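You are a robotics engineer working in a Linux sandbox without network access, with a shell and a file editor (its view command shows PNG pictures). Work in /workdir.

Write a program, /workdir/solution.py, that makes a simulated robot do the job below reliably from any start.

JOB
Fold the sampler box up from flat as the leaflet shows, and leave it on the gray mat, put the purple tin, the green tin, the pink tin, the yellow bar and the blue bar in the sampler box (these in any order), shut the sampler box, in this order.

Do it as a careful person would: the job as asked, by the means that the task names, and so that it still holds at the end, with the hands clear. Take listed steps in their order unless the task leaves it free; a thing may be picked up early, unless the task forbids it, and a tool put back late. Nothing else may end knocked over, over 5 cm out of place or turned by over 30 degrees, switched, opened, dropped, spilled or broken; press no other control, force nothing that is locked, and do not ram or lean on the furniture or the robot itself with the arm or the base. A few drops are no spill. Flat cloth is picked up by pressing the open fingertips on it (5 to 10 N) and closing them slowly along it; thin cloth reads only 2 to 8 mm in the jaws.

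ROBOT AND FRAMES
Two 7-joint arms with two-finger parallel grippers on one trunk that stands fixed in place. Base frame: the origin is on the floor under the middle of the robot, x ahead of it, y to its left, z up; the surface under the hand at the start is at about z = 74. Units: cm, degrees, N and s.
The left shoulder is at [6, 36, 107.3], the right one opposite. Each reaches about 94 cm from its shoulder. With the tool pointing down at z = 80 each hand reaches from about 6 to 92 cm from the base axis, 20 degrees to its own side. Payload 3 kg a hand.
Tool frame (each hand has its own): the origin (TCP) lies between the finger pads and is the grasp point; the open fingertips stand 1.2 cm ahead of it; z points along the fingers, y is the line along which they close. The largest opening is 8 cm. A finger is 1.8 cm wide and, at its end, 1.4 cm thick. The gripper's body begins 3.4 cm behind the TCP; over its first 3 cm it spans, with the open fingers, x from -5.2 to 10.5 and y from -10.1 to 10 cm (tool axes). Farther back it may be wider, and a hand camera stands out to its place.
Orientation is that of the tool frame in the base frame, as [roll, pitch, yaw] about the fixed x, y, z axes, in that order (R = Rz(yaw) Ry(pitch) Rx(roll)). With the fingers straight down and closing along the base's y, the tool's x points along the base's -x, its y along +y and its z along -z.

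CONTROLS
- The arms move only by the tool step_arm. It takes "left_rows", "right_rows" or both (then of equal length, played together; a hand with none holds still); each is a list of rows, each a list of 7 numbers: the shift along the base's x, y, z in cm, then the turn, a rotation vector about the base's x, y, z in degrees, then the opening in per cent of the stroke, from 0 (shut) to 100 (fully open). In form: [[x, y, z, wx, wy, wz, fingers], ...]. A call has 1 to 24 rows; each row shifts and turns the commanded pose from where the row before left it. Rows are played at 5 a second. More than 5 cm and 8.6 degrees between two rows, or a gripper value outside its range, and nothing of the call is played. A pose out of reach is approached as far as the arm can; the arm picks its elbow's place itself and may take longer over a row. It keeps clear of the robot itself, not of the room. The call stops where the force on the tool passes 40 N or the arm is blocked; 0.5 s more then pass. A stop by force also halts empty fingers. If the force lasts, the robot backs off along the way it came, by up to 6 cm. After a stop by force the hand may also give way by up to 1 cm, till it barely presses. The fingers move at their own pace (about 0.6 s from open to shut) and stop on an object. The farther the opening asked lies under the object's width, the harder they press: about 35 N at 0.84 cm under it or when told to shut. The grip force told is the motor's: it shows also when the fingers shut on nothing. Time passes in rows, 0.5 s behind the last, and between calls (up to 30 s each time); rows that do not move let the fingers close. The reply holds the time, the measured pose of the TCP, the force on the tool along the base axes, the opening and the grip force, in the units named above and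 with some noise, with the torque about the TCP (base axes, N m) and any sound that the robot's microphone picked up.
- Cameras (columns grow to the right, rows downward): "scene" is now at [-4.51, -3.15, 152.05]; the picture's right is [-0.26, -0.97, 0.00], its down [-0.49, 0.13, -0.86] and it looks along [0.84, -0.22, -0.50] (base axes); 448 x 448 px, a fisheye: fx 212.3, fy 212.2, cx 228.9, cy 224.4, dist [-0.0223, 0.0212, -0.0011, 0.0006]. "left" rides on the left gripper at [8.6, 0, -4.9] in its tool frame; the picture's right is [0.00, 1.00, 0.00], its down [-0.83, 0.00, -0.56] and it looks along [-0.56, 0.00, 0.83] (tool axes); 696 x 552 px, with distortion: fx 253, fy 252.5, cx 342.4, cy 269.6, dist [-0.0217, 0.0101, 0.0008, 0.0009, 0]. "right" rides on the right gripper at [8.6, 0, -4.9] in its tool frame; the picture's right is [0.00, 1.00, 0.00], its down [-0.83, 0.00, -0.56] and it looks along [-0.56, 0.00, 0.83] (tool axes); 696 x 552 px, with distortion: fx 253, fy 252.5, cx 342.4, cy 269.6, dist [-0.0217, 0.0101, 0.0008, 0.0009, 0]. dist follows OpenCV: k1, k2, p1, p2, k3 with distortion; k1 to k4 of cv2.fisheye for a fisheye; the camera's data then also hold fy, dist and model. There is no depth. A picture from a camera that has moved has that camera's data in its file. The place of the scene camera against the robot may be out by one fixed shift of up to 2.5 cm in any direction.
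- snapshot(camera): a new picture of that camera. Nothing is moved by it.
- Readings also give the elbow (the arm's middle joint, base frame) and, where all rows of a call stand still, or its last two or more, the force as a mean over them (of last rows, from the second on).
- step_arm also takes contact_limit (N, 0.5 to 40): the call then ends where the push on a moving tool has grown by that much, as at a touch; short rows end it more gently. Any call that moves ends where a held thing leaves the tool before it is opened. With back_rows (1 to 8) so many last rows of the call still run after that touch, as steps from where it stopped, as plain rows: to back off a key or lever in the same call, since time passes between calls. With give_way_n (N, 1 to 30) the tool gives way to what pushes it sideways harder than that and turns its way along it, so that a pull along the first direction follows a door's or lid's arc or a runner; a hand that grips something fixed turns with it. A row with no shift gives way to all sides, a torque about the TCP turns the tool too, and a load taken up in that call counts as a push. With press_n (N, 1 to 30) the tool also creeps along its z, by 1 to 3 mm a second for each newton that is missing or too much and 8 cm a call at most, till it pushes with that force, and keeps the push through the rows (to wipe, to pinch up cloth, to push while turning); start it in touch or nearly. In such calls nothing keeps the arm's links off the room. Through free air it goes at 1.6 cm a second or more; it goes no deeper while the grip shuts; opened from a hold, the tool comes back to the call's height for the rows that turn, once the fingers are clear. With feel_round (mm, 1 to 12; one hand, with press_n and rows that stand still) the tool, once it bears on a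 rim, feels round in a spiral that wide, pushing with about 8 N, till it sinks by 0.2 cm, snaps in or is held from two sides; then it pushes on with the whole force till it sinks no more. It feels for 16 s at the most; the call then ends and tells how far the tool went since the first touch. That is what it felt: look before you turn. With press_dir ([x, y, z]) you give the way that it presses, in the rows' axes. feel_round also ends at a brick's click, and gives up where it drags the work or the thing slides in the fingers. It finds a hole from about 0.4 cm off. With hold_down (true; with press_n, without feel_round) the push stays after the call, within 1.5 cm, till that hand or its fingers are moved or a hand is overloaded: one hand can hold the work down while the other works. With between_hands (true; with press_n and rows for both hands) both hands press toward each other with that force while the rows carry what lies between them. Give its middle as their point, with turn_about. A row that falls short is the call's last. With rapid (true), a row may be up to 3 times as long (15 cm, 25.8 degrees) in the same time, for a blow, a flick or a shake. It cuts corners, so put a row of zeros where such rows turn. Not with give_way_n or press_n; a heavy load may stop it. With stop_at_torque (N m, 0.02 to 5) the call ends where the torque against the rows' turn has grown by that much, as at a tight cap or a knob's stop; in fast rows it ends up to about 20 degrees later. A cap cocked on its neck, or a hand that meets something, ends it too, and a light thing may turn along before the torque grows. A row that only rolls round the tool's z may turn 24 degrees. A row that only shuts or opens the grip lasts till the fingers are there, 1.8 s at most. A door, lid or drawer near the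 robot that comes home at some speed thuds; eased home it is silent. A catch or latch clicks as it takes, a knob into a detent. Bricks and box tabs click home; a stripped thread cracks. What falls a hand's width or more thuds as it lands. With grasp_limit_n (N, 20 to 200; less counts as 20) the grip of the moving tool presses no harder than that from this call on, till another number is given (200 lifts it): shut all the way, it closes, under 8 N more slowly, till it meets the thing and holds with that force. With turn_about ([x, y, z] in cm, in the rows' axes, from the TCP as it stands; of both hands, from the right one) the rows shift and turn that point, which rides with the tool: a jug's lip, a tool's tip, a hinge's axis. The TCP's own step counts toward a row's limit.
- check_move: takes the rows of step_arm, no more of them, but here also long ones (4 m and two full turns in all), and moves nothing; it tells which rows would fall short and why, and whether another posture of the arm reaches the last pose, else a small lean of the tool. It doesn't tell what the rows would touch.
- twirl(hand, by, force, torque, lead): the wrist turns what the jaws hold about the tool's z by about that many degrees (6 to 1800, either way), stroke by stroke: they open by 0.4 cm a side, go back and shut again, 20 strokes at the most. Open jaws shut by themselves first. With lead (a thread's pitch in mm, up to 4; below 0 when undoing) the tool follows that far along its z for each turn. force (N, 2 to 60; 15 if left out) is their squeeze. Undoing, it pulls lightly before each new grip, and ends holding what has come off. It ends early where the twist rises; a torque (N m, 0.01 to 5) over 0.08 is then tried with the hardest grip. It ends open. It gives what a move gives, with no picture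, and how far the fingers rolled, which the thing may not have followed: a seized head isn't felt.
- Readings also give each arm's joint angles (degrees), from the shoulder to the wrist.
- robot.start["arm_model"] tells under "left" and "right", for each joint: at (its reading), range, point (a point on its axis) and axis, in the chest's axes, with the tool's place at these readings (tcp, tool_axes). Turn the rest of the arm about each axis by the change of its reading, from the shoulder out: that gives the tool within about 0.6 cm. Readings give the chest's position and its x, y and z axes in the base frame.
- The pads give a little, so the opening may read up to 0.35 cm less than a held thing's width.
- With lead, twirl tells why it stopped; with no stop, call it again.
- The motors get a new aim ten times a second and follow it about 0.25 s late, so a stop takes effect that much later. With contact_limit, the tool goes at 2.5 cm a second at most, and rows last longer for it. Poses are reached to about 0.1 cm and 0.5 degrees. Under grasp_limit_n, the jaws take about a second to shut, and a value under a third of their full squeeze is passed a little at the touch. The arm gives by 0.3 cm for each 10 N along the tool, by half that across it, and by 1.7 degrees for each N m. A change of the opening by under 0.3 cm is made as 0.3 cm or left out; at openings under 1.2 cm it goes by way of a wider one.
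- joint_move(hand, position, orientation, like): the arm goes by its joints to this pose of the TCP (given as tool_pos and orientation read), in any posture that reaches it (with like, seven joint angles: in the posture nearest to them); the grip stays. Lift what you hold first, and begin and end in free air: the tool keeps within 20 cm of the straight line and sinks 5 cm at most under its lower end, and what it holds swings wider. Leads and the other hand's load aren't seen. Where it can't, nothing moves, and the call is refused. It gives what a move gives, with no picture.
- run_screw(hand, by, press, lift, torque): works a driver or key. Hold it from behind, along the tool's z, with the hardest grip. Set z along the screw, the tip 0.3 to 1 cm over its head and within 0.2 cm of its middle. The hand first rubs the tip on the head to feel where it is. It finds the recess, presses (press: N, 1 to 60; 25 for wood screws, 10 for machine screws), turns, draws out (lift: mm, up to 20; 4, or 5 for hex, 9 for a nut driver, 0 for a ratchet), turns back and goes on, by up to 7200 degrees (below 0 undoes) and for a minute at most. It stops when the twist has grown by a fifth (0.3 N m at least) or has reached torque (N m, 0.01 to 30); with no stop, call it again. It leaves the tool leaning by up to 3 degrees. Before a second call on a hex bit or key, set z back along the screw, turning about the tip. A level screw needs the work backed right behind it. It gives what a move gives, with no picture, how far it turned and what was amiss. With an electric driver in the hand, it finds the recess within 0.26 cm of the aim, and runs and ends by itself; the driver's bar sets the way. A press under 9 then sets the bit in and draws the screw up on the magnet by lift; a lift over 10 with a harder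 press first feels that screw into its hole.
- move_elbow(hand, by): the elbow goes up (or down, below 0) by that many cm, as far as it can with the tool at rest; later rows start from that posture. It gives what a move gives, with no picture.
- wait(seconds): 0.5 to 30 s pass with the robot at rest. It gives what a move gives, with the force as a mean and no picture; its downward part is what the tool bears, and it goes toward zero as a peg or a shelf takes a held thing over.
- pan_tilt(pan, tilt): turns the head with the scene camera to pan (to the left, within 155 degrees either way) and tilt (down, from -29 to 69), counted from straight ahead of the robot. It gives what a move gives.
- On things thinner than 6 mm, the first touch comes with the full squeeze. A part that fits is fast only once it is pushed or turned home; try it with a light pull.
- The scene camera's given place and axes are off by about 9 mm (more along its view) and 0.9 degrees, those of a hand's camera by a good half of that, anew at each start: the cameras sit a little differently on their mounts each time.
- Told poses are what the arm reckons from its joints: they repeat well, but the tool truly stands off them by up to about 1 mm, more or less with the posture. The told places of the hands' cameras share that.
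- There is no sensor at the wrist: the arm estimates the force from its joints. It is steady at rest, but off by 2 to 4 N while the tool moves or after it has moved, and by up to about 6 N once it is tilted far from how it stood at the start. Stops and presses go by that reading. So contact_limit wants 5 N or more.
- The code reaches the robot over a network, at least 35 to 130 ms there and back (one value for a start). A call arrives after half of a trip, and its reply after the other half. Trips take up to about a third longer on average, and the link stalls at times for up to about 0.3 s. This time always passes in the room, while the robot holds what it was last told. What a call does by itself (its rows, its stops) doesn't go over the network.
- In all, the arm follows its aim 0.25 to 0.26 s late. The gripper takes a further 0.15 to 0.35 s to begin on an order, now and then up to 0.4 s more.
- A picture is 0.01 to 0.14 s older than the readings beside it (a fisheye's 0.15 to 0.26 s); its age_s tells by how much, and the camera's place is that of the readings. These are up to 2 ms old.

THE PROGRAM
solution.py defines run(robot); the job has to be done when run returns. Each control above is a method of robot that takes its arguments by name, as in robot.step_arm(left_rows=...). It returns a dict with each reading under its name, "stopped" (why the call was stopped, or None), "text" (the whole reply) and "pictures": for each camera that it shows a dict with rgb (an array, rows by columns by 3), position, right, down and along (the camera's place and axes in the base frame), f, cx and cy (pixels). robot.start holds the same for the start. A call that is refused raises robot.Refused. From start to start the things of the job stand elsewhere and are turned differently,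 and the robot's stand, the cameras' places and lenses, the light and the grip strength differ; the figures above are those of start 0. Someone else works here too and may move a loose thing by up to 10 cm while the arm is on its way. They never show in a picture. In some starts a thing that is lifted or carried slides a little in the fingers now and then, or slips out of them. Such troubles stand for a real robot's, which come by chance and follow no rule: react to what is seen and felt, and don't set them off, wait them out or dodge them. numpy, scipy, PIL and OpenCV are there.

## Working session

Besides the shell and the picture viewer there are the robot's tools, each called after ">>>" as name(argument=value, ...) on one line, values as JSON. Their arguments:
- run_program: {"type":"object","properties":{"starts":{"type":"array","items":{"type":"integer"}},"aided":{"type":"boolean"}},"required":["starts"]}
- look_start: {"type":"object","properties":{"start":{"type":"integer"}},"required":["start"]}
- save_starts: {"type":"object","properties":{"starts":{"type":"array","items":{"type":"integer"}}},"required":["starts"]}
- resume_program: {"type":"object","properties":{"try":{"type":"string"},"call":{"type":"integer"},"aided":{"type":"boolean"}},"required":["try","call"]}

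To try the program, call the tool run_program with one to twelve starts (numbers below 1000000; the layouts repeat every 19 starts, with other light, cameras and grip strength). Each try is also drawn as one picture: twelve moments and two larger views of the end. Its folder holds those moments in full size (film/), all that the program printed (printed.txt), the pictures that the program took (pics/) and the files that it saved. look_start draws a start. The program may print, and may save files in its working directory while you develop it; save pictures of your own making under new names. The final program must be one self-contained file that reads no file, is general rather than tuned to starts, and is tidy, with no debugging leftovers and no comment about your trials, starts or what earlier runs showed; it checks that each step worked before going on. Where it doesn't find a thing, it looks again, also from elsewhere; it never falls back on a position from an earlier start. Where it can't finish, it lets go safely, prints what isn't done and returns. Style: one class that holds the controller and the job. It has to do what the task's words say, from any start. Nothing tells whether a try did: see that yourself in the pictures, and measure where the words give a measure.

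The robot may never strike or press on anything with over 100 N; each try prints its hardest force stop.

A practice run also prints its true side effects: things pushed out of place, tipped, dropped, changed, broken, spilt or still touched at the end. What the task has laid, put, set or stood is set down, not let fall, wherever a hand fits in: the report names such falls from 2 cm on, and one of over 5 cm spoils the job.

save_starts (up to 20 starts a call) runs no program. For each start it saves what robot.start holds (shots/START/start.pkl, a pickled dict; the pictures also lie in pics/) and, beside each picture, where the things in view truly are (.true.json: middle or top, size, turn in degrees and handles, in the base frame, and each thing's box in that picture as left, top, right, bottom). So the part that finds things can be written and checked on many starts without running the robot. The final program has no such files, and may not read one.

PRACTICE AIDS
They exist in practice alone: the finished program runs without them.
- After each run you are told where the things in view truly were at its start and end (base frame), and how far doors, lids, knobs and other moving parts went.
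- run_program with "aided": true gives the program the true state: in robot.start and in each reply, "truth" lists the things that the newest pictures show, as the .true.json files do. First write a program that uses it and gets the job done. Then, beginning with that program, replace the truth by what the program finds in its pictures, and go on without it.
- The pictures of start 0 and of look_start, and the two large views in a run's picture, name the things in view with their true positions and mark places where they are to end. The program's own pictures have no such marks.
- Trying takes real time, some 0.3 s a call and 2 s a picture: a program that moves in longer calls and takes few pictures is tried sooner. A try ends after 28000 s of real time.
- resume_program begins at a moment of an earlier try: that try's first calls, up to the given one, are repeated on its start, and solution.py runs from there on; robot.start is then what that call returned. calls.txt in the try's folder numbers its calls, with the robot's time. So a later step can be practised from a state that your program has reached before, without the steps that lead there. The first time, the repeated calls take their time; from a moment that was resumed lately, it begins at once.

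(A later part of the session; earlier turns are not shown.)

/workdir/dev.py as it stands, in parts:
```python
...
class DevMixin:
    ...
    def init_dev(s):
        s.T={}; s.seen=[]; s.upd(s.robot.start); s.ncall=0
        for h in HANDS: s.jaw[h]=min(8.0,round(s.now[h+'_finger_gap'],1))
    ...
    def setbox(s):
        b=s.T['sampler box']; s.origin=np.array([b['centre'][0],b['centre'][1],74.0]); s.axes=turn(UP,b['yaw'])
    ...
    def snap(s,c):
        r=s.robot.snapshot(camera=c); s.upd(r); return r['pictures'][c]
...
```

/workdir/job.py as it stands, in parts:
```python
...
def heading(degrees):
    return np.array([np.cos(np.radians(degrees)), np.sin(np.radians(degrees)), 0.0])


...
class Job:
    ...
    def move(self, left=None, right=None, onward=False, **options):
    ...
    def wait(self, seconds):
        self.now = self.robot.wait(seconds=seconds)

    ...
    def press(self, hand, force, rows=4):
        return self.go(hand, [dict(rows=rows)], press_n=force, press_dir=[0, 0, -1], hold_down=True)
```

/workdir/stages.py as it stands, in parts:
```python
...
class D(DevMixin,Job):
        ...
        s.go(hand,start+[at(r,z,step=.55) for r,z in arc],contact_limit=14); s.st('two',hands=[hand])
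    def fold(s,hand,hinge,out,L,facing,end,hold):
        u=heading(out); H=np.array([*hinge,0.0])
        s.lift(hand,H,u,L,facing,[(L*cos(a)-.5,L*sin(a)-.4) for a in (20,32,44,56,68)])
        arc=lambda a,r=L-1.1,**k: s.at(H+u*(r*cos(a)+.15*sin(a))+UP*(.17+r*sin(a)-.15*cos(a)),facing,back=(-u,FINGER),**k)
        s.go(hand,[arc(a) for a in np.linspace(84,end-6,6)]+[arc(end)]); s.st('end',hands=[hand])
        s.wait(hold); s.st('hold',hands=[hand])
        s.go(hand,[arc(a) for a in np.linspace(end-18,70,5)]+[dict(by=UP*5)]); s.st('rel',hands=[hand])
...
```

>>> resume_program(try="032_start8", call=103, aided=true)

```text
start 8: the program ran to its end; ended at 244 s after 22 calls; force stops 4, the hardest at 52 N; side effects: sampler lid is still touched; picture: runs/033_start8/film.png
truly, at the start (base frame, cm): sampler box middle [58.5, -7.8, 74.2], turned 174.0 degrees; gray mat top [57.1, -6.0, 74.0], turned -90.0 degrees; purple tin middle [58.8, 23.8, 75.9], turned -125.0 degrees; sampler box inside top [58.5, -7.9, 74.3], turned 174.0 degrees; green tin middle [51.4, 29.0, 75.9], turned -125.0 degrees; pink tin middle [44.1, 34.1, 75.9], turned -125.0 degrees; yellow bar middle [59.9, 32.3, 75.9], turned -125.0 degrees; blue bar middle [51.7, 38.0, 75.9], turned -125.0 degrees; cream prep board middle [53.6, 32.0, 74.5], turned -125.0 degrees; sampler box back wall middle [57.3, -17.9, 74.2], turned to -0.0 degrees (shut 90.0, open 0.0); sampler box right side middle [46.8, -6.4, 74.2], turned to -0.0 degrees (shut 90.0, open 0.0); sampler box right back ear middle [45.7, -16.5, 74.2], turned to 0.0 degrees (shut 90.0, open 0.0); sampler box left side middle [70.2, -9.1, 74.2], turned to -0.0 degrees (shut 90.0, open 0.0); sampler box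 front wall middle [59.6, 2.4, 74.2], turned to -0.0 degrees (shut 90.0, open 0.0); sampler box left back ear middle [69.0, -19.2, 74.2], turned to 0.0 degrees (shut 90.0, open 0.0); sampler box lid middle [56.2, -27.6, 74.2], turned to 0.0 degrees (shut 90.0, open 0.0)
truly, at the end (base frame, cm): sampler box middle [52.0, -10.2, 74.2], turned -177.0 degrees; gray mat top [57.1, -6.0, 74.0], turned -90.0 degrees; purple tin middle [58.8, 23.8, 75.9], turned -125.0 degrees; sampler box inside top [52.0, -10.4, 74.3], turned -177.0 degrees; green tin middle [51.4, 29.0, 75.9], turned -125.0 degrees; pink tin middle [44.1, 34.1, 75.9], turned -125.0 degrees; yellow bar middle [59.9, 32.3, 75.9], turned -125.0 degrees; blue bar middle [51.7, 38.0, 75.9], turned -125.0 degrees; sampler box lid middle [53.2, -30.1, 74.2], turned to 0.0 degrees (shut 90.0, open 0.0); sampler box back wall middle [52.6, -20.4, 74.2], turned to -0.0 degrees (shut 90.0, open 0.0); sampler box inner wall middle [51.5, -1.2, 80.9], turned to 18.8 degrees (shut 90.0, open 0.0); sampler box right front ear middle [45.0, -3.8, 77.2], turned to 98.6 degrees (shut 90.0, open 0.0); sampler box wall top middle [51.4, 0.5, 78.6], turned to 57.5 degrees (shut 90.0, open 0.0); sampler box right back ear middle [45.8, -17.6, 77.1], turned to 95.7 degrees (shut 90.0, open 0.0); sampler box left back ear middle [59.1, -16.9, 77.1], turned to 94.1 degrees (shut 90.0, open 0.0); sampler box right lid wing middle [42.5, -31.1, 74.2], turned to 0.1 degrees (shut 90.0, open 0.0)
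truly, parts that move: sampler box back wall turns from 90 (shut) to 0 (open) degrees: -0 at the start, -0.2 to -0 on the way, -0 at the end; sampler box right side turns from 90 (shut) to 0 (open) degrees: -0 at the start, -0 to 90.5 on the way, 86.7 at the end; sampler box right back ear turns from 90 (shut) to 0 (open) degrees: 0 at the start, 0 to 96.3 on the way, 95.7 at the end; sampler box left side turns from 90 (shut) to 0 (open) degrees: -0 at the start, -0 to -0 on the way, -0 at the end; sampler box front wall turns from 90 (shut) to 0 (open) degrees: -0 at the start, -0 to 90.9 on the way, 51.9 at the end; sampler box left back ear turns from 90 (shut) to 0 (open) degrees: 0 at the start, 0 to 98.6 on the way, 94.1 at the end; sampler box lid turns from 90 (shut) to 0 (open) degrees: 0 at the start, 0 to 0.1 on the way, 0 at the end; sampler box inner wall turns from 90 (shut) to 0 (open) degrees: 29.6 at the start, 13.5 to 38.7 on the way, 18.8 at the end
hold t=214 box 0.0 0.0 0.2 y182 t0| L 6.0 -5.4 6.1 F -3 5 16 g0.5 | FW=88 IW=30 RFE=90 RS=90 WT=98
b t=216 box 0.0 0.0 0.2 y182 t0| L 6.0 -4.8 6.5 F -0 1 2 g0.6 | FW=88 IW=22 RFE=91 RS=88 WT=80
b t=218 box 0.0 0.0 0.2 y182 t0| L 5.8 -4.2 5.9 F 1 -0 3 g0.6 | FW=84 IW=24 RFE=89 RS=86 WT=71
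b t=219 box 0.0 0.0 0.2 y182 t0| L 5.8 -5.9 6.1 F -1 -0 2 g4.9 | FW=80 IW=26 RFE=88 RS=86 WT=71
b t=221 box 0.0 0.0 0.2 y182 t0| L 5.8 -5.8 5.5 F -0 -3 16 g4.7 | FW=82 IW=26 RFE=89 RS=87 WT=76
  STOP stopped in row 4 (left hand): the force on the tool passed its limit at 50 N (the readings are from after the stop); the commanded pose is now the measured one
b t=222 box -0.1 0.2 0.2 y182 t0| L 5.6 -5.6 5.6 F -2 -1 6 g4.2 | FW=82 IW=21 RFE=90 RS=88 WT=79
  STOP stopped in row 5 (left hand): the force on the tool passed its limit at 52 N (the readings are from after the stop); the commanded pose is now the measured one
b t=224 box -0.2 0.2 0.2 y182 t0| L 5.5 -5.6 5.6 F -3 -1 8 g3.0 | FW=82 IW=20 RFE=91 RS=88 WT=81
  STOP stopped in row 8 (left hand): the force on the tool passed its limit at 51 N (the readings are from after the stop); the commanded pose is now the measured one
b t=226 box -0.2 0.3 0.2 y182 t0| L 5.4 -5.9 5.7 F -4 0 8 g2.3 | FW=80 IW=20 RFE=91 RS=88 WT=81
  STOP stopped in row 3 (left hand): the force on the tool passed its limit at 46 N (the readings are from after the stop); the commanded pose is now the measured one
b t=227 box -0.2 0.3 0.2 y182 t0| L 5.3 -6.1 5.6 F -4 -1 8 g2.0 | FW=78 IW=21 RFE=91 RS=88 WT=83
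shut t=230 box -0.2 0.3 0.2 y182 t0| L 5.3 -6.2 5.6 F -3 -0 8 g0.0 | FW=89 IW=18 RFE=103 RS=90 WT=81
down t=231 box -0.2 0.3 0.2 y182 t0| L 5.3 -6.1 5.6 F -2 0 11 g0.0 | FW=90 IW=18 RFE=105 RS=90 WT=81
down t=232 box -0.2 0.3 0.2 y182 t0| L 5.3 -6.0 5.5 F -1 -1 18 g0.0 | FW=91 IW=16 RFE=106 RS=90 WT=82
down t=233 box -0.2 0.3 0.2 y182 t0| L 5.3 -6.0 5.5 F 1 -2 24 g0.0 | FW=91 IW=14 RFE=106 RS=90 WT=85
open t=236 box -0.3 0.6 0.2 y183 t0| L 5.2 -6.0 5.7 F -3 -1 2 g4.0 | FW=85 IW=20 RFE=102 RS=87 WT=75
up t=238 box -0.2 0.9 0.2 y183 t0| L 5.3 -6.2 11.5 F -2 0 1 g4.0 | FW=52 IW=19 RFE=99 RS=87? WT=58
later t=244 box -0.2 0.9 0.2 y183 t0| L 5.3 -6.2 11.6 F -1 0 1 g4.0 | FW=52? IW=19 RFE=99 RS=87? WT=58
```

```bash
cd /workdir && cat > solution.py <<'E'
import sys
sys.path.insert(0,'/workdir')
from stages import *
def run(robot):
    s=D(robot); s.init_dev(); s.snap('scene'); s.snap('left'); s.snap('right'); s.setbox()
    O=('FW','WT','IW','LFE','RFE','RS','LS'); X=5.8
    def st(t): s.st(t,hands=['left'],only=O)
    Y=np.array([0,1.,0])
    trail=lambda y,z,g,lean,**k: s.at((X,-7.56-y,z),0,(0,-lean),back=(-Y,FINGER+g/2),gap=g,ramp=True,**k)
    pads=lambda a,b,z,lean=0,**k: s.at((X,-7.56-(a+b)/2,z),0,(0,-lean),gap=b-a,ramp=True,**k)
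    s.jaw['left']=.7
    s.go('right',[s.at((0,16,5),90,(0,15),gap=8),s.at((0,16,1.3),90,(0,15),step=2),s.at((0,16,.7),90,(0,15),step=.4)]); s.press('right',15); st('hold')
    for w in [trail(-1.5,6.2,.7,35,step=.3),pads(-3.9,-3.2,6.7,0,step=.5),pads(-4.1,3.5,6.7,0,rows=6),pads(-4.1,3.3,5.4,step=.5),pads(-3.9,2.2,4.3,step=.5),pads(-3.4,.9,3.4,step=.5),pads(-2.6,.3,2.7,step=.5),pads(-1.5,.2,2.3,step=.3),pads(-.75,.15,2.1,rows=3)]:
        ok=s.go('left',[w],onward=True,contact_limit=20); st('b')
        if not ok: return
    s.go('left',[dict(gap=0,rows=6)],grasp_limit_n=25); st('shut')
    for i in range(3):
        s.go('left',[dict(by=-UP*.3,rows=3)],onward=True); st('down')
    s.go('left',[dict(gap=4,rows=4)]); st('open')
    s.go('left',[dict(by=UP*7,step=2)]); st('up'); s.snap('left'); s.snap('right'); s.wait(5); st('later')
E
```

```text
(no output)
```

>>> resume_program(try="032_start8", call=103, aided=true)

```text
start 8: the program ran to its end; ended at 242 s after 23 calls; force stops 0; side effects: sampler lid is still touched; picture: runs/034_start8/film.png
truly, at the start (base frame, cm): sampler box middle [58.5, -7.8, 74.2], turned 174.0 degrees; gray mat top [57.1, -6.0, 74.0], turned -90.0 degrees; purple tin middle [58.8, 23.8, 75.9], turned -125.0 degrees; sampler box inside top [58.5, -7.9, 74.3], turned 174.0 degrees; green tin middle [51.4, 29.0, 75.9], turned -125.0 degrees; pink tin middle [44.1, 34.1, 75.9], turned -125.0 degrees; yellow bar middle [59.9, 32.3, 75.9], turned -125.0 degrees; blue bar middle [51.7, 38.0, 75.9], turned -125.0 degrees; cream prep board middle [53.6, 32.0, 74.5], turned -125.0 degrees; sampler box back wall middle [57.3, -17.9, 74.2], turned to -0.0 degrees (shut 90.0, open 0.0); sampler box right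 side middle [46.8, -6.4, 74.2], turned to -0.0 degrees (shut 90.0, open 0.0); sampler box right back ear middle [45.7, -16.5, 74.2], turned to 0.0 degrees (shut 90.0, open 0.0); sampler box left side middle [70.2, -9.1, 74.2], turned to -0.0 degrees (shut 90.0, open 0.0); sampler box front wall middle [59.6, 2.4, 74.2], turned to -0.0 degrees (shut 90.0, open 0.0); sampler box left back ear middle [69.0, -19.2, 74.2], turned to 0.0 degrees (shut 90.0, open 0.0); sampler box lid middle [56.2, -27.6, 74.2], turned to 0.0 degrees (shut 90.0, open 0.0)
truly, at the end (base frame, cm): sampler box middle [51.9, -9.3, 74.2], turned -178.0 degrees; gray mat top [57.1, -6.0, 74.0], turned -90.0 degrees; purple tin middle [58.8, 23.8, 75.9], turned -125.0 degrees; sampler box inside top [51.9, -9.4, 74.3], turned -178.0 degrees; green tin middle [51.4, 29.0, 75.9], turned -125.0 degrees; pink tin middle [44.1, 34.1, 75.9], turned -125.0 degrees; yellow bar middle [59.9, 32.3, 75.9], turned -125.0 degrees; blue bar middle [51.7, 38.0, 75.9], turned -125.0 degrees; sampler box lid middle [52.6, -29.2, 74.2], turned to 0.0 degrees (shut 90.0, open 0.0); sampler box right front ear middle [45.4, -2.2, 76.8], turned to 89.6 degrees (shut 90.0, open 0.0); sampler box back wall middle [52.2, -19.5, 74.2], turned to -0.0 degrees (shut 90.0, open 0.0); sampler box wall top middle [51.6, -2.0, 79.4], turned to 83.3 degrees (shut 90.0, open 0.0); sampler box inner wall middle [51.6, -2.3, 76.9], turned to 95.8 degrees (shut 90.0, open 0.0); sampler box front wall middle [51.6, -1.7, 76.8], turned to 89.5 degrees (shut 90.0, open 0.0); sampler box right side middle [42.7, -9.6, 76.8], turned to 89.0 degrees (shut 90.0, open 0.0); sampler box left back ear middle [58.4, -16.1, 76.8], turned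 to 94.3 degrees (shut 90.0, open 0.0)
truly, parts that move: sampler box back wall turns from 90 (shut) to 0 (open) degrees: -0 at the start, -0.8 to -0 on the way, -0 at the end; sampler box right side turns from 90 (shut) to 0 (open) degrees: -0 at the start, -0 to 90.8 on the way, 89 at the end; sampler box right back ear turns from 90 (shut) to 0 (open) degrees: 0 at the start, 0 to 96 on the way, 95.9 at the end; sampler box left side turns from 90 (shut) to 0 (open) degrees: -0 at the start, -0 to -0 on the way, -0 at the end; sampler box front wall turns from 90 (shut) to 0 (open) degrees: -0 at the start, -0 to 90.2 on the way, 89.5 at the end; sampler box left back ear turns from 90 (shut) to 0 (open) degrees: 0 at the start, 0 to 94.3 on the way, 94.3 at the end; sampler box lid turns from 90 (shut) to 0 (open) degrees: 0 at the start, 0 to 0.6 on the way, 0 at the end; sampler box right front ear turns from 90 (shut) to 0 (open) degrees: 89.9 at the start, 88 to 92.3 on the way, 89.6 at the end
hold t=214 box 0.0 0.0 0.2 y182 t0| L 6.0 -5.4 6.1 F -3 5 16 g0.5 | FW=88 IW=30 RFE=90 RS=90 WT=98
b t=216 box 0.0 0.0 0.2 y182 t0| L 5.9 -4.8 6.7 F -1 2 1 g0.6 | FW=88 IW=22 RFE=92 RS=87 WT=75
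b t=218 box 0.0 0.0 0.2 y182 t0| L 5.8 -4.2 6.1 F 0 -0 3 g0.6 | FW=83 IW=24 RFE=90 RS=85 WT=69
b t=220 box 0.0 0.0 0.2 y182 t0| L 5.8 -7.4 6.2 F -1 1 3 g7.7 | FW=78 IW=27 RFE=88 RS=86 WT=70
b t=221 box 0.0 0.0 0.2 y182 t0| L 5.8 -7.3 5.0 F -0 -1 6 g7.4 | FW=77 IW=32 RFE=89 RS=90 WT=79
b t=222 box 0.0 0.0 0.2 y182 t0| L 5.8 -6.8 3.9 F -2 2 8 g6.1 | FW=81 IW=61 RFE=92 RS=91 WT=62
b t=223 box 0.0 0.0 0.2 y182 t0| L 5.7 -6.5 2.9 F -2 4 3 g4.6 | FW=86 IW=68 RFE=90 RS=90 WT=68
b t=224 box 0.0 0.0 0.2 y182 t0| L 5.8 -6.5 2.1 F -1 2 2 g2.9 | FW=88 IW=64 RFE=90 RS=89 WT=89
b t=225 box 0.0 0.0 0.1 y182 t0| L 5.8 -6.8 1.9 F -1 6 4 g1.8 | FW=89 IW=73 RFE=90 RS=89 WT=91
b t=226 box -0.0 -0.1 0.1 y182 t0| L 5.8 -7.0 1.9 F -2 10 8 g1.4 | FW=89 IW=88 RFE=90 RS=89 WT=81
shut t=228 box -0.1 -0.1 0.2 y182 t0| L 5.8 -7.3 1.9 F 0 1 10 g0.8 | FW=90 IW=107 RFE=90 RS=88 WT=73
down t=229 box -0.1 -0.1 0.2 y182 t0| L 5.8 -7.3 1.9 F 2 -1 17 g0.8 | FW=90 IW=107 RFE=90 RS=89 WT=73
down t=230 box -0.1 -0.1 0.2 y182 t0| L 5.8 -7.3 1.9 F 4 -3 23 g0.8 | FW=90 IW=104 RFE=90 RS=89 WT=76
  SOUND heard: click, click
down t=232 box -0.1 -0.1 0.2 y182 t0| L 5.7 -7.3 1.8 F 6 -5 28 g0.8 | FW=90 IW=97 RFE=90 RS=89 WT=83
open t=235 box -0.1 0.0 0.2 y182 t0| L 5.7 -7.3 1.8 F -1 1 1 g4.0 | FW=90 IW=96 RFE=90 RS=89 WT=83
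up t=236 box -0.1 0.0 0.2 y182 t0| L 5.8 -7.5 7.6 F -1 -1 0 g4.0 | FW=90 IW=96 RFE=90 RS=89 WT=83
later t=242 box -0.1 0.0 0.2 y182 t0| L 5.8 -7.5 7.7 F -1 -1 0 g4.0 | FW=90 IW=96 RFE=90 RS=89 WT=83
```

```bash
cd /workdir && cat runs/034_start8/calls.txt | tail -8
cat >> stages.py <<'E'
    def lidhold(s,x,y,**other):
        at=lambda z,**k: s.at((x,y+.74,z+.52),90,(0,-35),**k)
        s.move(left=[at(9,gap=8),at(1.4,step=2.5),at(.6,step=.5)],**other)
        s.press('left',26)
    def lidparts(s):
        s.setbox()
        s.lidhold(-1.7,15,right=[s.at((15.2,23.3,10),90,gap=0)])
        s.fold('right',(8.72,23.3),0,4.4,90,176,2)
        s.go('left',[dict(by=UP*3,step=1.5)]); s.setbox()
        s.go('right',[dict(by=UP*2),s.at((-15.2,25,11),90),s.at((-15.2,23.3,9),90)])
        at=lambda x,y,z,**k: s.at((x,y+.74,z+.52),90,(0,-35),**k)
        s.go('left',[at(1.7,15,1.4),at(1.7,15,.6,step=.5)]); s.press('left',26)
        s.fold('right',(-8.72,23.3),180,4.4,90,176,2)
        s.go('left',[dict(by=UP*3,step=1.5)]); s.setbox()
        s.go('right',[dict(by=UP*2),s.at((0,33.5,11),90),s.at((5.5,33.5,9),0)])
        s.go('left',[at(-2,16,1.4),at(-2,16,.6,step=.5)]); s.press('left',26)
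        s.fold('right',(5.5,27.06),90,4.4,0,176,10,lean=30)
        s.go('left',[dict(by=UP*9,step=2)]); s.snap('left'); s.snap('right'); s.st('lidparts')
E
python3 - <<'E'
s=open('/workdir/stages.py').read()
s=s.replace("def fold(s,hand,hinge,out,L,facing,end,hold):","def fold(s,hand,hinge,out,L,facing,end,hold,lean=0):")
s=s.replace("+UP*(.17+r*sin(a)-.15*cos(a)),facing,back=(-u,FINGER),**k)","+UP*(.17+r*sin(a)-.15*cos(a)),facing,u[:2]*lean*np.clip((a-84)/50,0,1),back=(-u,FINGER),**k)")
s=s.replace("s.go(hand,[arc(a) for a in np.linspace(84,end-6,6)]+[arc(end)]);","s.go(hand,[arc(a) for a in np.linspace(84,end-12,6)]+[arc(end,step=.25)]);")
open('/workdir/stages.py','w').write(s)
E
cat > solution.py <<'E'
import sys
sys.path.insert(0,'/workdir')
from stages import *
def run(robot):
    s=D(robot); s.init_dev(); s.snap('scene'); s.snap('left'); s.snap('right'); s.setbox()
    O=('FW','WT','IW','LFE','RFE','RS','LS')
    def st(t): s.st(t,hands=['left'],only=O)
    s.go('right',[dict(by=UP*4,step=2),s.at((0,28,10),90)])
    s.go('left',[s.at((0,-7.3,7),0,gap=4),s.at((0,-7.3,1.8),0,step=2),s.at((0,-7.3,1.2),0,step=.3)]); st('pre')
    s.go('left',[dict(rows=10)],press_n=28,press_dir=[0,0,-1]); st('seat')
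    s.go('left',[dict(by=UP*1.5,step=.7),dict(rows=3)]); st('up')
    s.go('left',[dict(gap=0,rows=6)],grasp_limit_n=20); st('shut')
    s.go('left',[dict(by=np.array([3,0,0.1]),step=1)]); st('moved'); s.setbox()
    s.go('left',[dict(gap=4,rows=4),dict(by=UP*8,step=2)]); st('up')
    s.lidparts()
E
```

```text
119 229.3 s step_arm
120 230.5 s step_arm
121 231.7 s step_arm
122 234.6 s step_arm
123 236.2 s step_arm
124 236.2 s snapshot
125 236.3 s snapshot
126 242.1 s wait
```

>>> resume_program(try="034_start8", call=126, aided=true)

```text
start 8: the program ran to its end; ended at 340 s after 41 calls; force stops 0; side effects: none; picture: runs/035_start8/film.png
truly, at the start (base frame, cm): sampler box middle [58.5, -7.8, 74.2], turned 174.0 degrees; gray mat top [57.1, -6.0, 74.0], turned -90.0 degrees; purple tin middle [58.8, 23.8, 75.9], turned -125.0 degrees; sampler box inside top [58.5, -7.9, 74.3], turned 174.0 degrees; green tin middle [51.4, 29.0, 75.9], turned -125.0 degrees; pink tin middle [44.1, 34.1, 75.9], turned -125.0 degrees; yellow bar middle [59.9, 32.3, 75.9], turned -125.0 degrees; blue bar middle [51.7, 38.0, 75.9], turned -125.0 degrees; cream prep board middle [53.6, 32.0, 74.5], turned -125.0 degrees; sampler box back wall middle [57.3, -17.9, 74.2], turned to -0.0 degrees (shut 90.0, open 0.0); sampler box right side middle [46.8, -6.4, 74.2], turned to -0.0 degrees (shut 90.0, open 0.0); sampler box right back ear middle [45.7, -16.5, 74.2], turned to 0.0 degrees (shut 90.0, open 0.0); sampler box left side middle [70.2, -9.1, 74.2], turned to -0.0 degrees (shut 90.0, open 0.0); sampler box front wall middle [59.6, 2.4, 74.2], turned to -0.0 degrees (shut 90.0, open 0.0); sampler box left back ear middle [69.0, -19.2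, 74.2], turned to 0.0 degrees (shut 90.0, open 0.0); sampler box lid middle [56.2, -27.6, 74.2], turned to 0.0 degrees (shut 90.0, open 0.0)
truly, at the end (base frame, cm): sampler box middle [55.2, -9.5, 74.2], turned -178.0 degrees; gray mat top [57.1, -6.0, 74.0], turned -90.0 degrees; sampler box inside top [55.2, -9.6, 74.3], turned -178.0 degrees; pink tin middle [44.1, 34.1, 75.9], turned -125.0 degrees; sampler box lid flap middle [56.2, -36.0, 76.3], turned to 103.4 degrees (shut 90.0, open 0.0); sampler box lid middle [55.9, -29.4, 74.2], turned to 0.0 degrees (shut 90.0, open 0.0); sampler box left lid wing middle [64.4, -29.5, 76.2], turned to 97.2 degrees (shut 90.0, open 0.0); sampler box back wall middle [55.6, -19.7, 74.2], turned to -0.0 degrees (shut 90.0, open 0.0); sampler box right lid wing middle [47.5, -30.1, 76.2], turned to 97.1 degrees (shut 90.0, open 0.0); sampler box left back ear middle [61.8, -16.3, 76.8], turned to 94.3 degrees (shut 90.0, open 0.0); sampler box right back ear middle [49.2, -16.7, 76.8], turned to 95.8 degrees (shut 90.0, open 0.0); sampler box left side middle [64.4, -9.2, 76.8], turned to 89.2 degrees (shut 90.0, open 0.0); sampler box right side middle [46.1, -9.8, 76.8], turned to 89.2 degrees (shut 90.0, open 0.0); sampler box wall top middle [55.0, -2.2, 79.4], turned to 89.6 degrees (shut 90.0, open 0.0); guest towel middle [74.6, -55.2, 75.9], its own corners [[69.0, -44.3, 74.3], [67.4, -58.2, 75.9], [63.6, -66.2, 74.7], [76.5, -45.6, 79.0]], 33% lying open; box leaflet middle [85.1, -6.0, 87.3], turned -90.0 degrees
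truly, parts that move: sampler box back wall turns from 90 (shut) to 0 (open) degrees: -0 at the start, -0.8 to -0 on the way, -0 at the end; sampler box right side turns from 90 (shut) to 0 (open) degrees: -0 at the start, -0 to 90.8 on the way, 89.2 at the end; sampler box right back ear turns from 90 (shut) to 0 (open) degrees: 0 at the start, 0 to 96 on the way, 95.8 at the end; sampler box left side turns from 90 (shut) to 0 (open) degrees: -0 at the start, -0 to 89.2 on the way, 89.2 at the end; sampler box front wall turns from 90 (shut) to 0 (open) degrees: -0 at the start, -0 to 90.5 on the way, 89.5 at the end; sampler box left back ear turns from 90 (shut) to 0 (open) degrees: 0 at the start, 0 to 96.7 on the way, 94.3 at the end; sampler box lid turns from 90 (shut) to 0 (open) degrees: 0 at the start, 0 to 0.6 on the way, 0 at the end; sampler box right front ear turns from 90 (shut) to 0 (open) degrees: 89.9 at the start, 88 to 92.3 on the way, 89.6 at the end
 FW=90 IW=90 LS=89 RFE=90 RS=89 WT=90
moved t=255 box -3.0 0.1 0.2 y182 t0| L -3.0 -7.2 1.1 F -0 2 0 g0.8 | FW=90 IW=90 LS=89 RFE=90 RS=89 WT=90
up t=258 box 0.0 0.0 0.2 y182 t0| L 0.1 -7.3 9.2 F -2 2 0 g4.0 | FW=90 IW=90 LS=89 RFE=90 RS=89 WT=90
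pre t=266 box 0.0 0.0 0.2 y182 t0| L -1.8 15.7 0.8 F 5 -3 26 g8.0 | R 15.3 23.3 0.5 F 2 1 -0 g0.0 | LBE=96 LS=89 RBE=96
one t=270 box -0.1 0.0 0.2 y183 t0| R 15.2 23.3 0.6 F 2 0 0 g0.0 | LBE=96 LS=89 RBE=96 RW=7
  !! hand clearance 0.8
two t=273 box -0.1 0.0 0.2 y183 t0| R 11.3 23.3 3.8 F 6 -1 3 g0.0 | LBE=97 LS=89 RBE=96 RW=68
  !! hand clearance 0.1
end t=276 box -0.1 0.0 0.2 y183 t0| R 6.6 23.3 0.7 F 2 -1 6 g0.0 | LBE=97 LS=89 RBE=96 RW=172
hold t=278 box -0.1 0.0 0.2 y183 t0| R 6.6 23.3 0.7 F 2 -1 7 g0.0 | LBE=97 LS=89 RBE=96 RW=172
  !! hand clearance 0.1
rel t=281 box -0.1 0.0 0.2 y183 t0| R 11.4 23.4 7.9 F 1 1 0 g0.0 | LBE=97 LS=89 RBE=96 RW=97
  !! hand clearance 1.0
  !! hand clearance 0.1
pre t=290 box -0.1 0.0 0.2 y183 t0| L 1.7 15.7 0.8 F 3 -5 26 g8.0 | R -15.3 23.3 0.6 F 1 0 0 g0.0 | LBE=94 RBE=96 RW=97 RS=89
one t=294 box -0.1 0.0 0.2 y182 t0| R -15.1 23.3 0.5 F 1 1 -0 g0.0 | LBE=94 LW=9 RBE=96 RW=97 RS=89
  !! hand clearance 0.5
two t=298 box -0.1 0.0 0.2 y182 t0| R -11.3 23.3 3.8 F -2 2 -0 g0.0 | LBE=94 LW=72 RBE=96 RW=97 RS=89
  !! hand clearance 0.0
end t=301 box -0.1 0.0 0.2 y182 t0| R -6.8 23.3 0.7 F -0 -2 5 g0.0 | LBE=94 LW=172 RBE=96 RW=97 RS=89
hold t=303 box -0.1 0.0 0.2 y182 t0| R -6.8 23.3 0.7 F -0 -2 5 g0.0 | LBE=94 LW=172 RBE=96 RW=97 RS=89
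  !! hand clearance 0.0
rel t=305 box -0.1 0.0 0.2 y182 t0| R -11.4 23.4 8.0 F 1 0 -1 g0.0 | LBE=94 LW=97 RBE=96 RW=97 RS=89
  !! hand clearance 0.7
pre t=314 box 0.0 0.0 0.2 y182 t0| L -1.9 16.7 0.8 F 3 -4 26 g8.0 | R 5.5 33.5 0.6 F 1 -1 -0 g0.0 | LBE=94 LW=97 LS=89 RBE=96 RW=97
one t=318 box -0.1 -0.1 0.2 y182 t0| R 5.6 33.5 0.5 F 1 1 0 g0.0 | LBE=94 LW=97 LS=89 FL=8 RBE=96 RW=97
two t=322 box -0.1 -0.1 0.2 y182 t0| R 5.4 29.7 3.8 F 2 4 2 g0.0 | LBE=94 LW=97 LS=89 FL=73 RBE=96 RW=97
end t=325 box -0.1 -0.1 0.2 y182 t0| R 5.5 25.3 0.8 F 12 8 31 g0.0 | LBE=94 LW=97 LS=89 FL=172 RBE=96 RW=97
hold t=336 box -0.1 -0.1 0.2 y182 t0| R 5.4 25.3 0.8 F 9 8 31 g0.0 | LBE=94 LW=97 LS=89 FL=172 RBE=96 RW=97
rel t=338 box -0.2 -0.1 0.2 y182 t0| R 5.5 29.3 7.1 F 2 1 -1 g0.0 | LBE=94 LW=97 LS=89 FL=103 RBE=96 RW=97
lidparts t=340 box -0.1 -0.1 0.2 y182 t0| L -1.9 16.6 8.3 F -1 3 -2 g8.0 | R 5.5 29.3 7.0 F 2 1 -0 g0.0 | LBE=94 LW=97 LS=89 FL=103 RBE=96 RW=97 RS=89
```

```bash
cd /workdir && tail -3 runs/035_start8/calls.txt && head -5 runs/035_start8/printed.txt
cat > solution.py <<'E'
import sys
sys.path.insert(0,'/workdir')
from stages import *
def run(robot):
    s=D(robot); s.init_dev(); s.snap('scene'); s.snap('left'); s.snap('right'); s.setbox()
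    O=('BW','LID','FL','LW','RW','LBE','RBE')
    def st(t): s.st(t,hands=['right'],only=O)
    u=heading(90); X=4.0
    at=lambda r,z,lean=0,**k: s.at((X,7.56+r,z),0,(0,lean),back=(-u,FINGER),**k)
    s.move(left=[dict(by=UP*2),s.at((-5,-7.3,9),0,gap=4),s.at((-5,-7.3,1.8),0,step=2.4),s.at((-5,-7.3,1.15),0,step=.4)],right=[at(21,7,gap=0),at(20.5,1.5,step=2),at(20.3,.45,step=.5)])
    s.go('left',[dict(gap=0,rows=6)],grasp_limit_n=25); s.press('left',20); st('held')
    L=19.6
    s.go('right',[at(L,.45,step=.3),at(L-.6,.45,step=.3)]+[at(L*cos(a)-.6,L*sin(a)+z,step=k) for a,z,k in((3,.45,.4),(10,.3,.8),(20,0,1.2))],contact_limit=25); st(20)
    for a,z in((30,-.3),(40,-.6),(50,-1),(60,-1.3)):
        s.go('right',[at(L*cos(a)-.6,L*sin(a)+z,step=1.3)],onward=True); st(a)
    arc=lambda a,r=L-1.8,**k: at(r*cos(a)+.15*sin(a),.17+r*sin(a)-.15*cos(a),25*np.clip((a-65)/25,0,1),**k)
    for a in (70,80,90,96,102):
        s.go('right',[arc(a,step=1.3)],onward=True); st(a)
    s.wait(3); s.snap('left'); st('hold')
    s.go('right',[arc(a) for a in (90,80,70,60,50)]+[dict(by=s.axes@[0,4,4])]); s.snap('left'); s.snap('scene'); st('rel')
    s.go('left',[dict(gap=4,rows=4),dict(by=UP*9,step=2)]); s.snap('left'); s.snap('scene'); st('end')
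E
```

```text
165 339.8 s step_arm
166 339.9 s snapshot
167 340.0 s snapshot
pre t=246 box 0.0 0.0 0.2 y182 t0| L -0.0 -7.3 1.3 F 0 1 -0 g4.0 | FW=90 IW=96 LS=89 RFE=90 RS=89 WT=83
seat t=249 box 0.0 0.0 0.2 y182 t0| L -0.1 -7.1 0.9 F 7 -4 28 g4.0 | FW=90 IW=90 LS=89 RFE=91 RS=89 WT=89
up t=250 box 0.1 -0.0 0.2 y182 t0| L 0.1 -7.3 1.0 F 1 -0 1 g4.0 | FW=90 IW=89 LS=89 RFE=90 RS=89 WT=90
shut t=254 box -0.0 -0.1 0.2 y182 t0| L 0.1 -7.3 1.0 F 1 -0 1 g0.8 | FW=90 IW=90 LS=89 RFE=90 RS=89 WT=90
moved t=255 box -3.0 0.1 0.2 y182 t0| L -3.0 -7.2 1.1 F -0 2 0 g0.8 | FW=90 IW=90 LS=89 RFE=90 RS=89 WT=90
```

>>> resume_program(try="035_start8", call=167, aided=true)

```text
start 8: the program ran to its end; ended at 373 s after 24 calls; force stops 0; side effects: none; picture: runs/036_start8/film.png
truly, at the start (base frame, cm): sampler box middle [58.5, -7.8, 74.2], turned 174.0 degrees; gray mat top [57.1, -6.0, 74.0], turned -90.0 degrees; purple tin middle [58.8, 23.8, 75.9], turned -125.0 degrees; sampler box inside top [58.5, -7.9, 74.3], turned 174.0 degrees; green tin middle [51.4, 29.0, 75.9], turned -125.0 degrees; pink tin middle [44.1, 34.1, 75.9], turned -125.0 degrees; yellow bar middle [59.9, 32.3, 75.9], turned -125.0 degrees; blue bar middle [51.7, 38.0, 75.9], turned -125.0 degrees; cream prep board middle [53.6, 32.0, 74.5], turned -125.0 degrees; sampler box back wall middle [57.3, -17.9, 74.2], turned to -0.0 degrees (shut 90.0, open 0.0); sampler box right side middle [46.8, -6.4, 74.2], turned to -0.0 degrees (shut 90.0, open 0.0); sampler box right back ear middle [45.7, -16.5, 74.2], turned to 0.0 degrees (shut 90.0, open 0.0); sampler box left side middle [70.2, -9.1, 74.2], turned to -0.0 degrees (shut 90.0, open 0.0); sampler box front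 wall middle [59.6, 2.4, 74.2], turned to -0.0 degrees (shut 90.0, open 0.0); sampler box left back ear middle [69.0, -19.2, 74.2], turned to 0.0 degrees (shut 90.0, open 0.0); sampler box lid middle [56.2, -27.6, 74.2], turned to 0.0 degrees (shut 90.0, open 0.0)
truly, at the end (base frame, cm): sampler box middle [55.5, -9.5, 74.2], turned -178.0 degrees; gray mat top [57.1, -6.0, 74.0], turned -90.0 degrees; purple tin middle [58.8, 23.8, 75.9], turned -125.0 degrees; sampler box inside top [55.5, -9.7, 74.3], turned -178.0 degrees; green tin middle [51.4, 29.0, 75.9], turned -125.0 degrees; pink tin middle [44.1, 34.1, 75.9], turned -125.0 degrees; yellow bar middle [59.9, 32.3, 75.9], turned -125.0 degrees; blue bar middle [51.7, 38.0, 75.9], turned -125.0 degrees; sampler box wall top middle [55.2, -2.2, 79.4], turned to 89.4 degrees (shut 90.0, open 0.0); sampler box left front ear middle [61.4, -2.0, 76.8], turned to 89.6 degrees (shut 90.0, open 0.0); sampler box inner wall middle [55.2, -2.6, 76.8], turned to 89.8 degrees (shut 90.0, open 0.0); sampler box front wall middle [55.2, -1.9, 76.8], turned to 89.5 degrees (shut 90.0, open 0.0); sampler box left side middle [64.6, -9.2, 76.8], turned to 89.3 degrees (shut 90.0, open 0.0); sampler box lid flap middle [56.4, -35.8, 77.6], turned to 103.4 degrees (shut 90.0, open 0.0); sampler box left back ear middle [62.0, -16.3, 76.8], turned to 94.2 degrees (shut 90.0, open 0.0); sampler box right lid wing middle [47.7, -29.9, 76.9], turned to 97.1 degrees (shut 90.0, open 0.0)
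truly, parts that move: sampler box back wall turns from 90 (shut) to 0 (open) degrees: -0 at the start, -0.1 to 6.9 on the way, -0.1 at the end; sampler box right side turns from 90 (shut) to 0 (open) degrees: -0 at the start, -0 to 89.3 on the way, 89.3 at the end; sampler box right back ear turns from 90 (shut) to 0 (open) degrees: 0 at the start, 0 to 95.9 on the way, 95.8 at the end; sampler box left side turns from 90 (shut) to 0 (open) degrees: -0 at the start, -0 to 89.3 on the way, 89.3 at the end; sampler box front wall turns from 90 (shut) to 0 (open) degrees: -0 at the start, -0 to 90.5 on the way, 89.5 at the end; sampler box left back ear turns from 90 (shut) to 0 (open) degrees: 0 at the start, 0 to 96.7 on the way, 94.2 at the end; sampler box lid turns from 90 (shut) to 0 (open) degrees: 0 at the start, 0 to 29.5 on the way, 5.6 at the end; sampler box right front ear turns from 90 (shut) to 0 (open) degrees: 89.6 at the start, 89.6 to 90.7 on the way, 89.6 at the end
held t=350 box -0.2 0.1 0.2 y182 t0| R 4.1 29.3 0.5 F 0 1 -1 g0.0 | BW=-0 LBE=94 LW=97 LID=0 FL=103 RBE=96 RW=97
20 t=354 box -0.3 -0.1 0.2 y182 t0| R 4.1 27.0 6.7 F 3 7 2 g0.0 | BW=5 LBE=94 LW=97 LID=19 FL=118 RBE=96 RW=97
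30 t=355 box -0.3 -0.1 0.2 y182 t0| R 4.0 25.4 9.5 F 1 5 2 g0.0 | BW=7 LBE=94 LW=97 LID=30 FL=118 RBE=96 RW=97
40 t=356 box -0.3 0.0 0.2 y182 t0| R 4.0 23.3 11.9 F 1 2 0 g0.0 | BW=-0 LBE=94 LW=97 LID=6 FL=104 RBE=96 RW=97
50 t=357 box -0.3 0.0 0.2 y182 t0| R 4.0 20.9 14.0 F 1 0 -1 g0.0 | BW=-0 LBE=94 LW=97 LID=6 FL=103 RBE=96 RW=97
60 t=359 box -0.3 0.0 0.2 y182 t0| R 4.0 18.1 15.6 F 1 2 -1 g0.0 | BW=-0 LBE=94 LW=97 LID=6 FL=103 RBE=96 RW=97
70 t=360 box -0.3 0.0 0.2 y182 t0| R 4.0 15.1 16.7 F 2 1 1 g0.0 | BW=-0 LBE=94 LW=97 LID=6 FL=103 RBE=96 RW=97
80 t=361 box -0.3 0.0 0.2 y182 t0| R 3.9 12.2 17.3 F 2 1 1 g0.0 | BW=-0 LBE=94 LW=97 LID=6 FL=103 RBE=96 RW=97
90 t=362 box -0.3 0.0 0.2 y182 t0| R 4.0 8.9 17.4 F 1 0 -0 g0.0 | BW=-0 LBE=94 LW=97 LID=6 FL=103 RBE=96 RW=97
96 t=363 box -0.3 0.0 0.2 y182 t0| R 4.0 7.2 17.2 F 1 0 0 g0.0 | BW=-0 LBE=94 LW=97 LID=6 FL=103 RBE=96 RW=97
102 t=364 box -0.3 0.0 0.2 y182 t0| R 4.0 5.3 17.0 F 1 2 0 g0.0 | BW=-0 LBE=94 LW=97 LID=6 FL=103 RBE=96 RW=97
hold t=368 box -0.3 0.0 0.2 y182 t0| R 4.0 5.3 17.0 F 1 1 0 g0.0 | BW=-0 LBE=94 LW=97 LID=6 FL=103? RBE=96 RW=97
rel t=370 box -0.3 0.0 0.2 y182 t0| R 4.0 24.6 17.7 F 1 -0 -0 g0.0 | BW=-0? LBE=94 LW=97? LID=6? FL=103 RBE=96? RW=97?
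end t=373 box -0.3 0.0 0.2 y182 t0| R 4.0 24.5 17.7 F 1 -0 1 g0.0 | BW=-0? LBE=94 LW=97? LID=6 FL=103 RBE=96? RW=97
```

```bash
cd /workdir
cat > solution.py <<'E'
import sys
sys.path.insert(0,'/workdir')
from stages import *
def run(robot):
    s=D(robot); s.init_dev(); s.snap('scene'); s.snap('left'); s.snap('right'); s.setbox()
    O=('BW','LID','FL','LW','RW','LBE','RBE')
    def st(t): s.st(t,hands=['right'],only=O); print('   ',s.now['right_joint angles'])
    def wing(b,h=2.6,sl=7.0,tau=45,lam=0,**k):
        e=b+lam; y=7.56+5.25*cos(b)+sl*cos(e)-h*sin(e); z=.17+5.25*sin(b)+sl*sin(e)+h*cos(e)
        return s.at((8.5,y,z),-90,(0,tau-e),**k)
    s.move(left=[dict(by=UP*2),s.at((-6.5,-7.3,9),0,gap=4),s.at((-6.5,-7.3,1.8),0,step=2.4),s.at((-6.5,-7.3,1.15),0,step=.4)],right=[dict(by=UP*3),wing(0,9,gap=4),wing(0,step=1.6)])
    s.go('left',[dict(gap=0,rows=6)],grasp_limit_n=25); s.press('left',20); s.setbox()
    s.go('right',[wing(0,gap=0,rows=6)],grasp_limit_n=20); st('held')
    for b in (10,30,50,70,82,90):
        a=getattr(s,'b',0); s.b=b
        ok=s.go('right',[wing(x,lam=-8*x/90) for x in np.linspace(a,b,int((b-a)/4)+1)[1:]],onward=True); st(b)
        if not ok: break
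    s.wait(3); s.snap('left'); st('hold')
    s.go('right',[wing(x) for x in np.linspace(s.b,52,7)[1:]],onward=True); st('back')
    s.go('right',[dict(gap=4,rows=4),wing(52,8,10,step=2)]); s.snap('left'); s.snap('scene'); st('rel')
    s.move(left=[dict(gap=4,rows=4),dict(by=UP*9,step=2)],right=[dict(by=UP*6),s.at((10,25,26),0)]); s.snap('left'); s.snap('scene'); st('end')
E
```

```text
(no output)
```

>>> resume_program(try="035_start8", call=167, aided=true)

```text
start 8: the program ran to its end; ended at 372 s after 22 calls; force stops 1, the hardest at 48 N; side effects: none; picture: runs/037_start8/film.png
truly, at the start (base frame, cm): sampler box middle [58.5, -7.8, 74.2], turned 174.0 degrees; gray mat top [57.1, -6.0, 74.0], turned -90.0 degrees; purple tin middle [58.8, 23.8, 75.9], turned -125.0 degrees; sampler box inside top [58.5, -7.9, 74.3], turned 174.0 degrees; green tin middle [51.4, 29.0, 75.9], turned -125.0 degrees; pink tin middle [44.1, 34.1, 75.9], turned -125.0 degrees; yellow bar middle [59.9, 32.3, 75.9], turned -125.0 degrees; blue bar middle [51.7, 38.0, 75.9], turned -125.0 degrees; cream prep board middle [53.6, 32.0, 74.5], turned -125.0 degrees; sampler box back wall middle [57.3, -17.9, 74.2], turned to -0.0 degrees (shut 90.0, open 0.0); sampler box right side middle [46.8, -6.4, 74.2], turned to -0.0 degrees (shut 90.0, open 0.0); sampler box right back ear middle [45.7, -16.5, 74.2], turned to 0.0 degrees (shut 90.0, open 0.0); sampler box left side middle [70.2, -9.1, 74.2], turned to -0.0 degrees (shut 90.0, open 0.0); sampler box front wall middle [59.6, 2.4, 74.2], turned to -0.0 degrees (shut 90.0, open 0.0); sampler box left back ear middle [69.0, -19.2, 74.2], turned to 0.0 degrees (shut 90.0, open 0.0);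 sampler box lid middle [56.2, -27.6, 74.2], turned to 0.0 degrees (shut 90.0, open 0.0)
truly, at the end (base frame, cm): sampler box middle [55.5, -9.7, 74.2], turned -178.0 degrees; gray mat top [57.1, -6.0, 74.0], turned -90.0 degrees; purple tin middle [58.8, 23.8, 75.9], turned -125.0 degrees; sampler box inside top [55.5, -9.9, 74.3], turned -178.0 degrees; green tin middle [51.4, 29.0, 75.9], turned -125.0 degrees; pink tin middle [44.1, 34.1, 75.9], turned -125.0 degrees; yellow bar middle [59.9, 32.3, 75.9], turned -125.0 degrees; blue bar middle [51.7, 38.0, 75.9], turned -125.0 degrees; sampler box inner wall middle [55.2, -2.8, 76.8], turned to 87.9 degrees (shut 90.0, open 0.0); sampler box front wall middle [55.2, -2.1, 76.8], turned to 89.5 degrees (shut 90.0, open 0.0); sampler box wall top middle [55.2, -2.4, 79.4], turned to 91.3 degrees (shut 90.0, open 0.0); sampler box left side middle [64.6, -9.3, 76.8], turned to 89.3 degrees (shut 90.0, open 0.0); sampler box left back ear middle [62.1, -16.5, 76.8], turned to 94.1 degrees (shut 90.0, open 0.0); sampler box right lid wing middle [47.5, -28.5, 81.1], turned to 89.3 degrees (shut 90.0, open 0.0); sampler box right back ear middle [49.5, -17.0, 76.8], turned to 95.7 degrees (shut 90.0, open 0.0); sampler box right side middle [46.3, -10.1, 76.8], turned to 89.3 degrees (shut 90.0, open 0.0)
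truly, parts that move: sampler box back wall turns from 90 (shut) to 0 (open) degrees: -0 at the start, -0 to 64.9 on the way, 23.9 at the end; sampler box right side turns from 90 (shut) to 0 (open) degrees: -0 at the start, -0 to 89.3 on the way, 89.3 at the end; sampler box right back ear turns from 90 (shut) to 0 (open) degrees: 0 at the start, 0 to 95.8 on the way, 95.7 at the end; sampler box left side turns from 90 (shut) to 0 (open) degrees: -0 at the start, -0 to 89.3 on the way, 89.3 at the end; sampler box front wall turns from 90 (shut) to 0 (open) degrees: -0 at the start, -0 to 90.4 on the way, 89.5 at the end; sampler box left back ear turns from 90 (shut) to 0 (open) degrees: 0 at the start, 0 to 94.3 on the way, 94.1 at the end; sampler box lid turns from 90 (shut) to 0 (open) degrees: 0 at the start, -2.5 to 4.9 on the way, -0.9 at the end; sampler box lid flap turns from 90 (shut) to 0 (open) degrees: 103.4 at the start, 103.3 to 104 on the way, 103.5 at the end
  !! hand clearance 0.0
held t=351 box -0.1 0.0 0.2 y182 t0| R 8.4 19.8 2.8 F 3 1 2 g1.2 | BW=-0 LBE=94 LW=97 LID=0 FL=104 RBE=96 RW=96
    [3.1, 24.5, -7.9, 139.7, 71.2, 51.7, 20.2]
10 t=353 box -0.1 0.1 0.2 y182 t1| R 8.4 19.2 4.7 F 3 4 -1 g0.2 | BW=6 LBE=94 LW=97 LID=2 FL=103 RBE=96 RW=90
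    [8.3, 18.2, -7.9, 143.4, 67.6, 42.3, 27.7]
30 t=354 box -0.2 0.1 0.3 y182 t1| R 8.5 17.2 8.2 F 4 6 0 g0.2 | BW=22 LBE=94 LW=97 LID=5 FL=104 RBE=96 RW=90
    [20.1, 9.0, -8.7, 149.6, 46.4, 25.8, 56.7]
50 t=356 box -0.2 0.1 0.3 y182 t1| R 8.5 14.0 11.0 F 3 5 0 g0.2 | BW=44 LBE=94 LW=97 LID=1 FL=104 RBE=96 RW=90
    [32.1, 4.5, -15.2, 150.7, 1.2, 25.0, 104.1]
70 t=360 box -0.2 0.1 0.2 y182 t1| R 8.5 10.1 12.5 F 2 5 0 g0.2 | BW=65 LBE=94 LW=97 LID=0 FL=104 RBE=96 RW=90
    [110.3, 43.3, -78.6, 140.9, 36.7, 46.4, 90.0]
  NOTE right hand out of reach, approached as far as the arm can: row 1 (row 1: the arm would meet the other arm; short by 0.9 cm and 4.0 degrees)
82 t=360 box -0.2 0.1 0.3 y182 t1| R 8.5 10.1 12.5 F -0 3 0 g0.2 | BW=65 LBE=94 LW=97 LID=-0 FL=104 RBE=96 RW=90
    [110.4, 43.1, -78.7, 141.0, 36.7, 46.2, 89.9]
  NOTE right hand out of reach, approached as far as the arm can: row 1 (row 1: the arm would meet the other arm; short by 0.9 cm and 4.0 degrees)
90 t=361 box -0.2 0.1 0.2 y182 t1| R 8.5 10.1 12.5 F -0 3 0 g0.2 | BW=65 LBE=94 LW=97 LID=0 FL=104 RBE=96 RW=90
    [110.3, 43.0, -78.7, 141.1, 36.7, 46.1, 89.8]
hold t=365 box -0.2 0.1 0.2 y182 t1| R 8.5 10.1 12.5 F 0 3 0 g0.2 | BW=65 LBE=94 LW=97 LID=0 FL=104 RBE=96 RW=90
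    [110.3, 43.0, -78.7, 141.1, 36.7, 46.1, 89.9]
back t=367 box -0.2 0.5 1.3 y182 t8| R 8.5 16.8 11.3 F -2 -5 -4 g0.2 | BW=26 LBE=94 LW=97 LID=-2 FL=104 RBE=96 RW=89
    [89.9, 15.3, -75.4, 149.3, 51.0, 34.6, 58.2]
rel t=371 box -0.2 0.3 0.2 y182 t0| R 8.5 11.0 17.3 F -1 1 -1 g4.0 | BW=24? LBE=94 LW=97? LID=-1? FL=104? RBE=96 RW=89
    [118.1, 33.7, -93.0, 144.0, 36.9, 47.9, 84.8]
  STOP stopped in row 2 (left hand): the force on the tool passed its limit at 48 N (the readings are from after the stop); the commanded pose is now the measured one
end t=372 box -0.2 0.2 0.2 y182 t0| R 8.6 10.9 18.3 F 1 0 -0 g4.0 | BW=24? LBE=94 LW=97? LID=-1? FL=104? RBE=96 RW=89
    [120.1, 34.3, -95.6, 143.8, 36.5, 49.6, 84.7]
```

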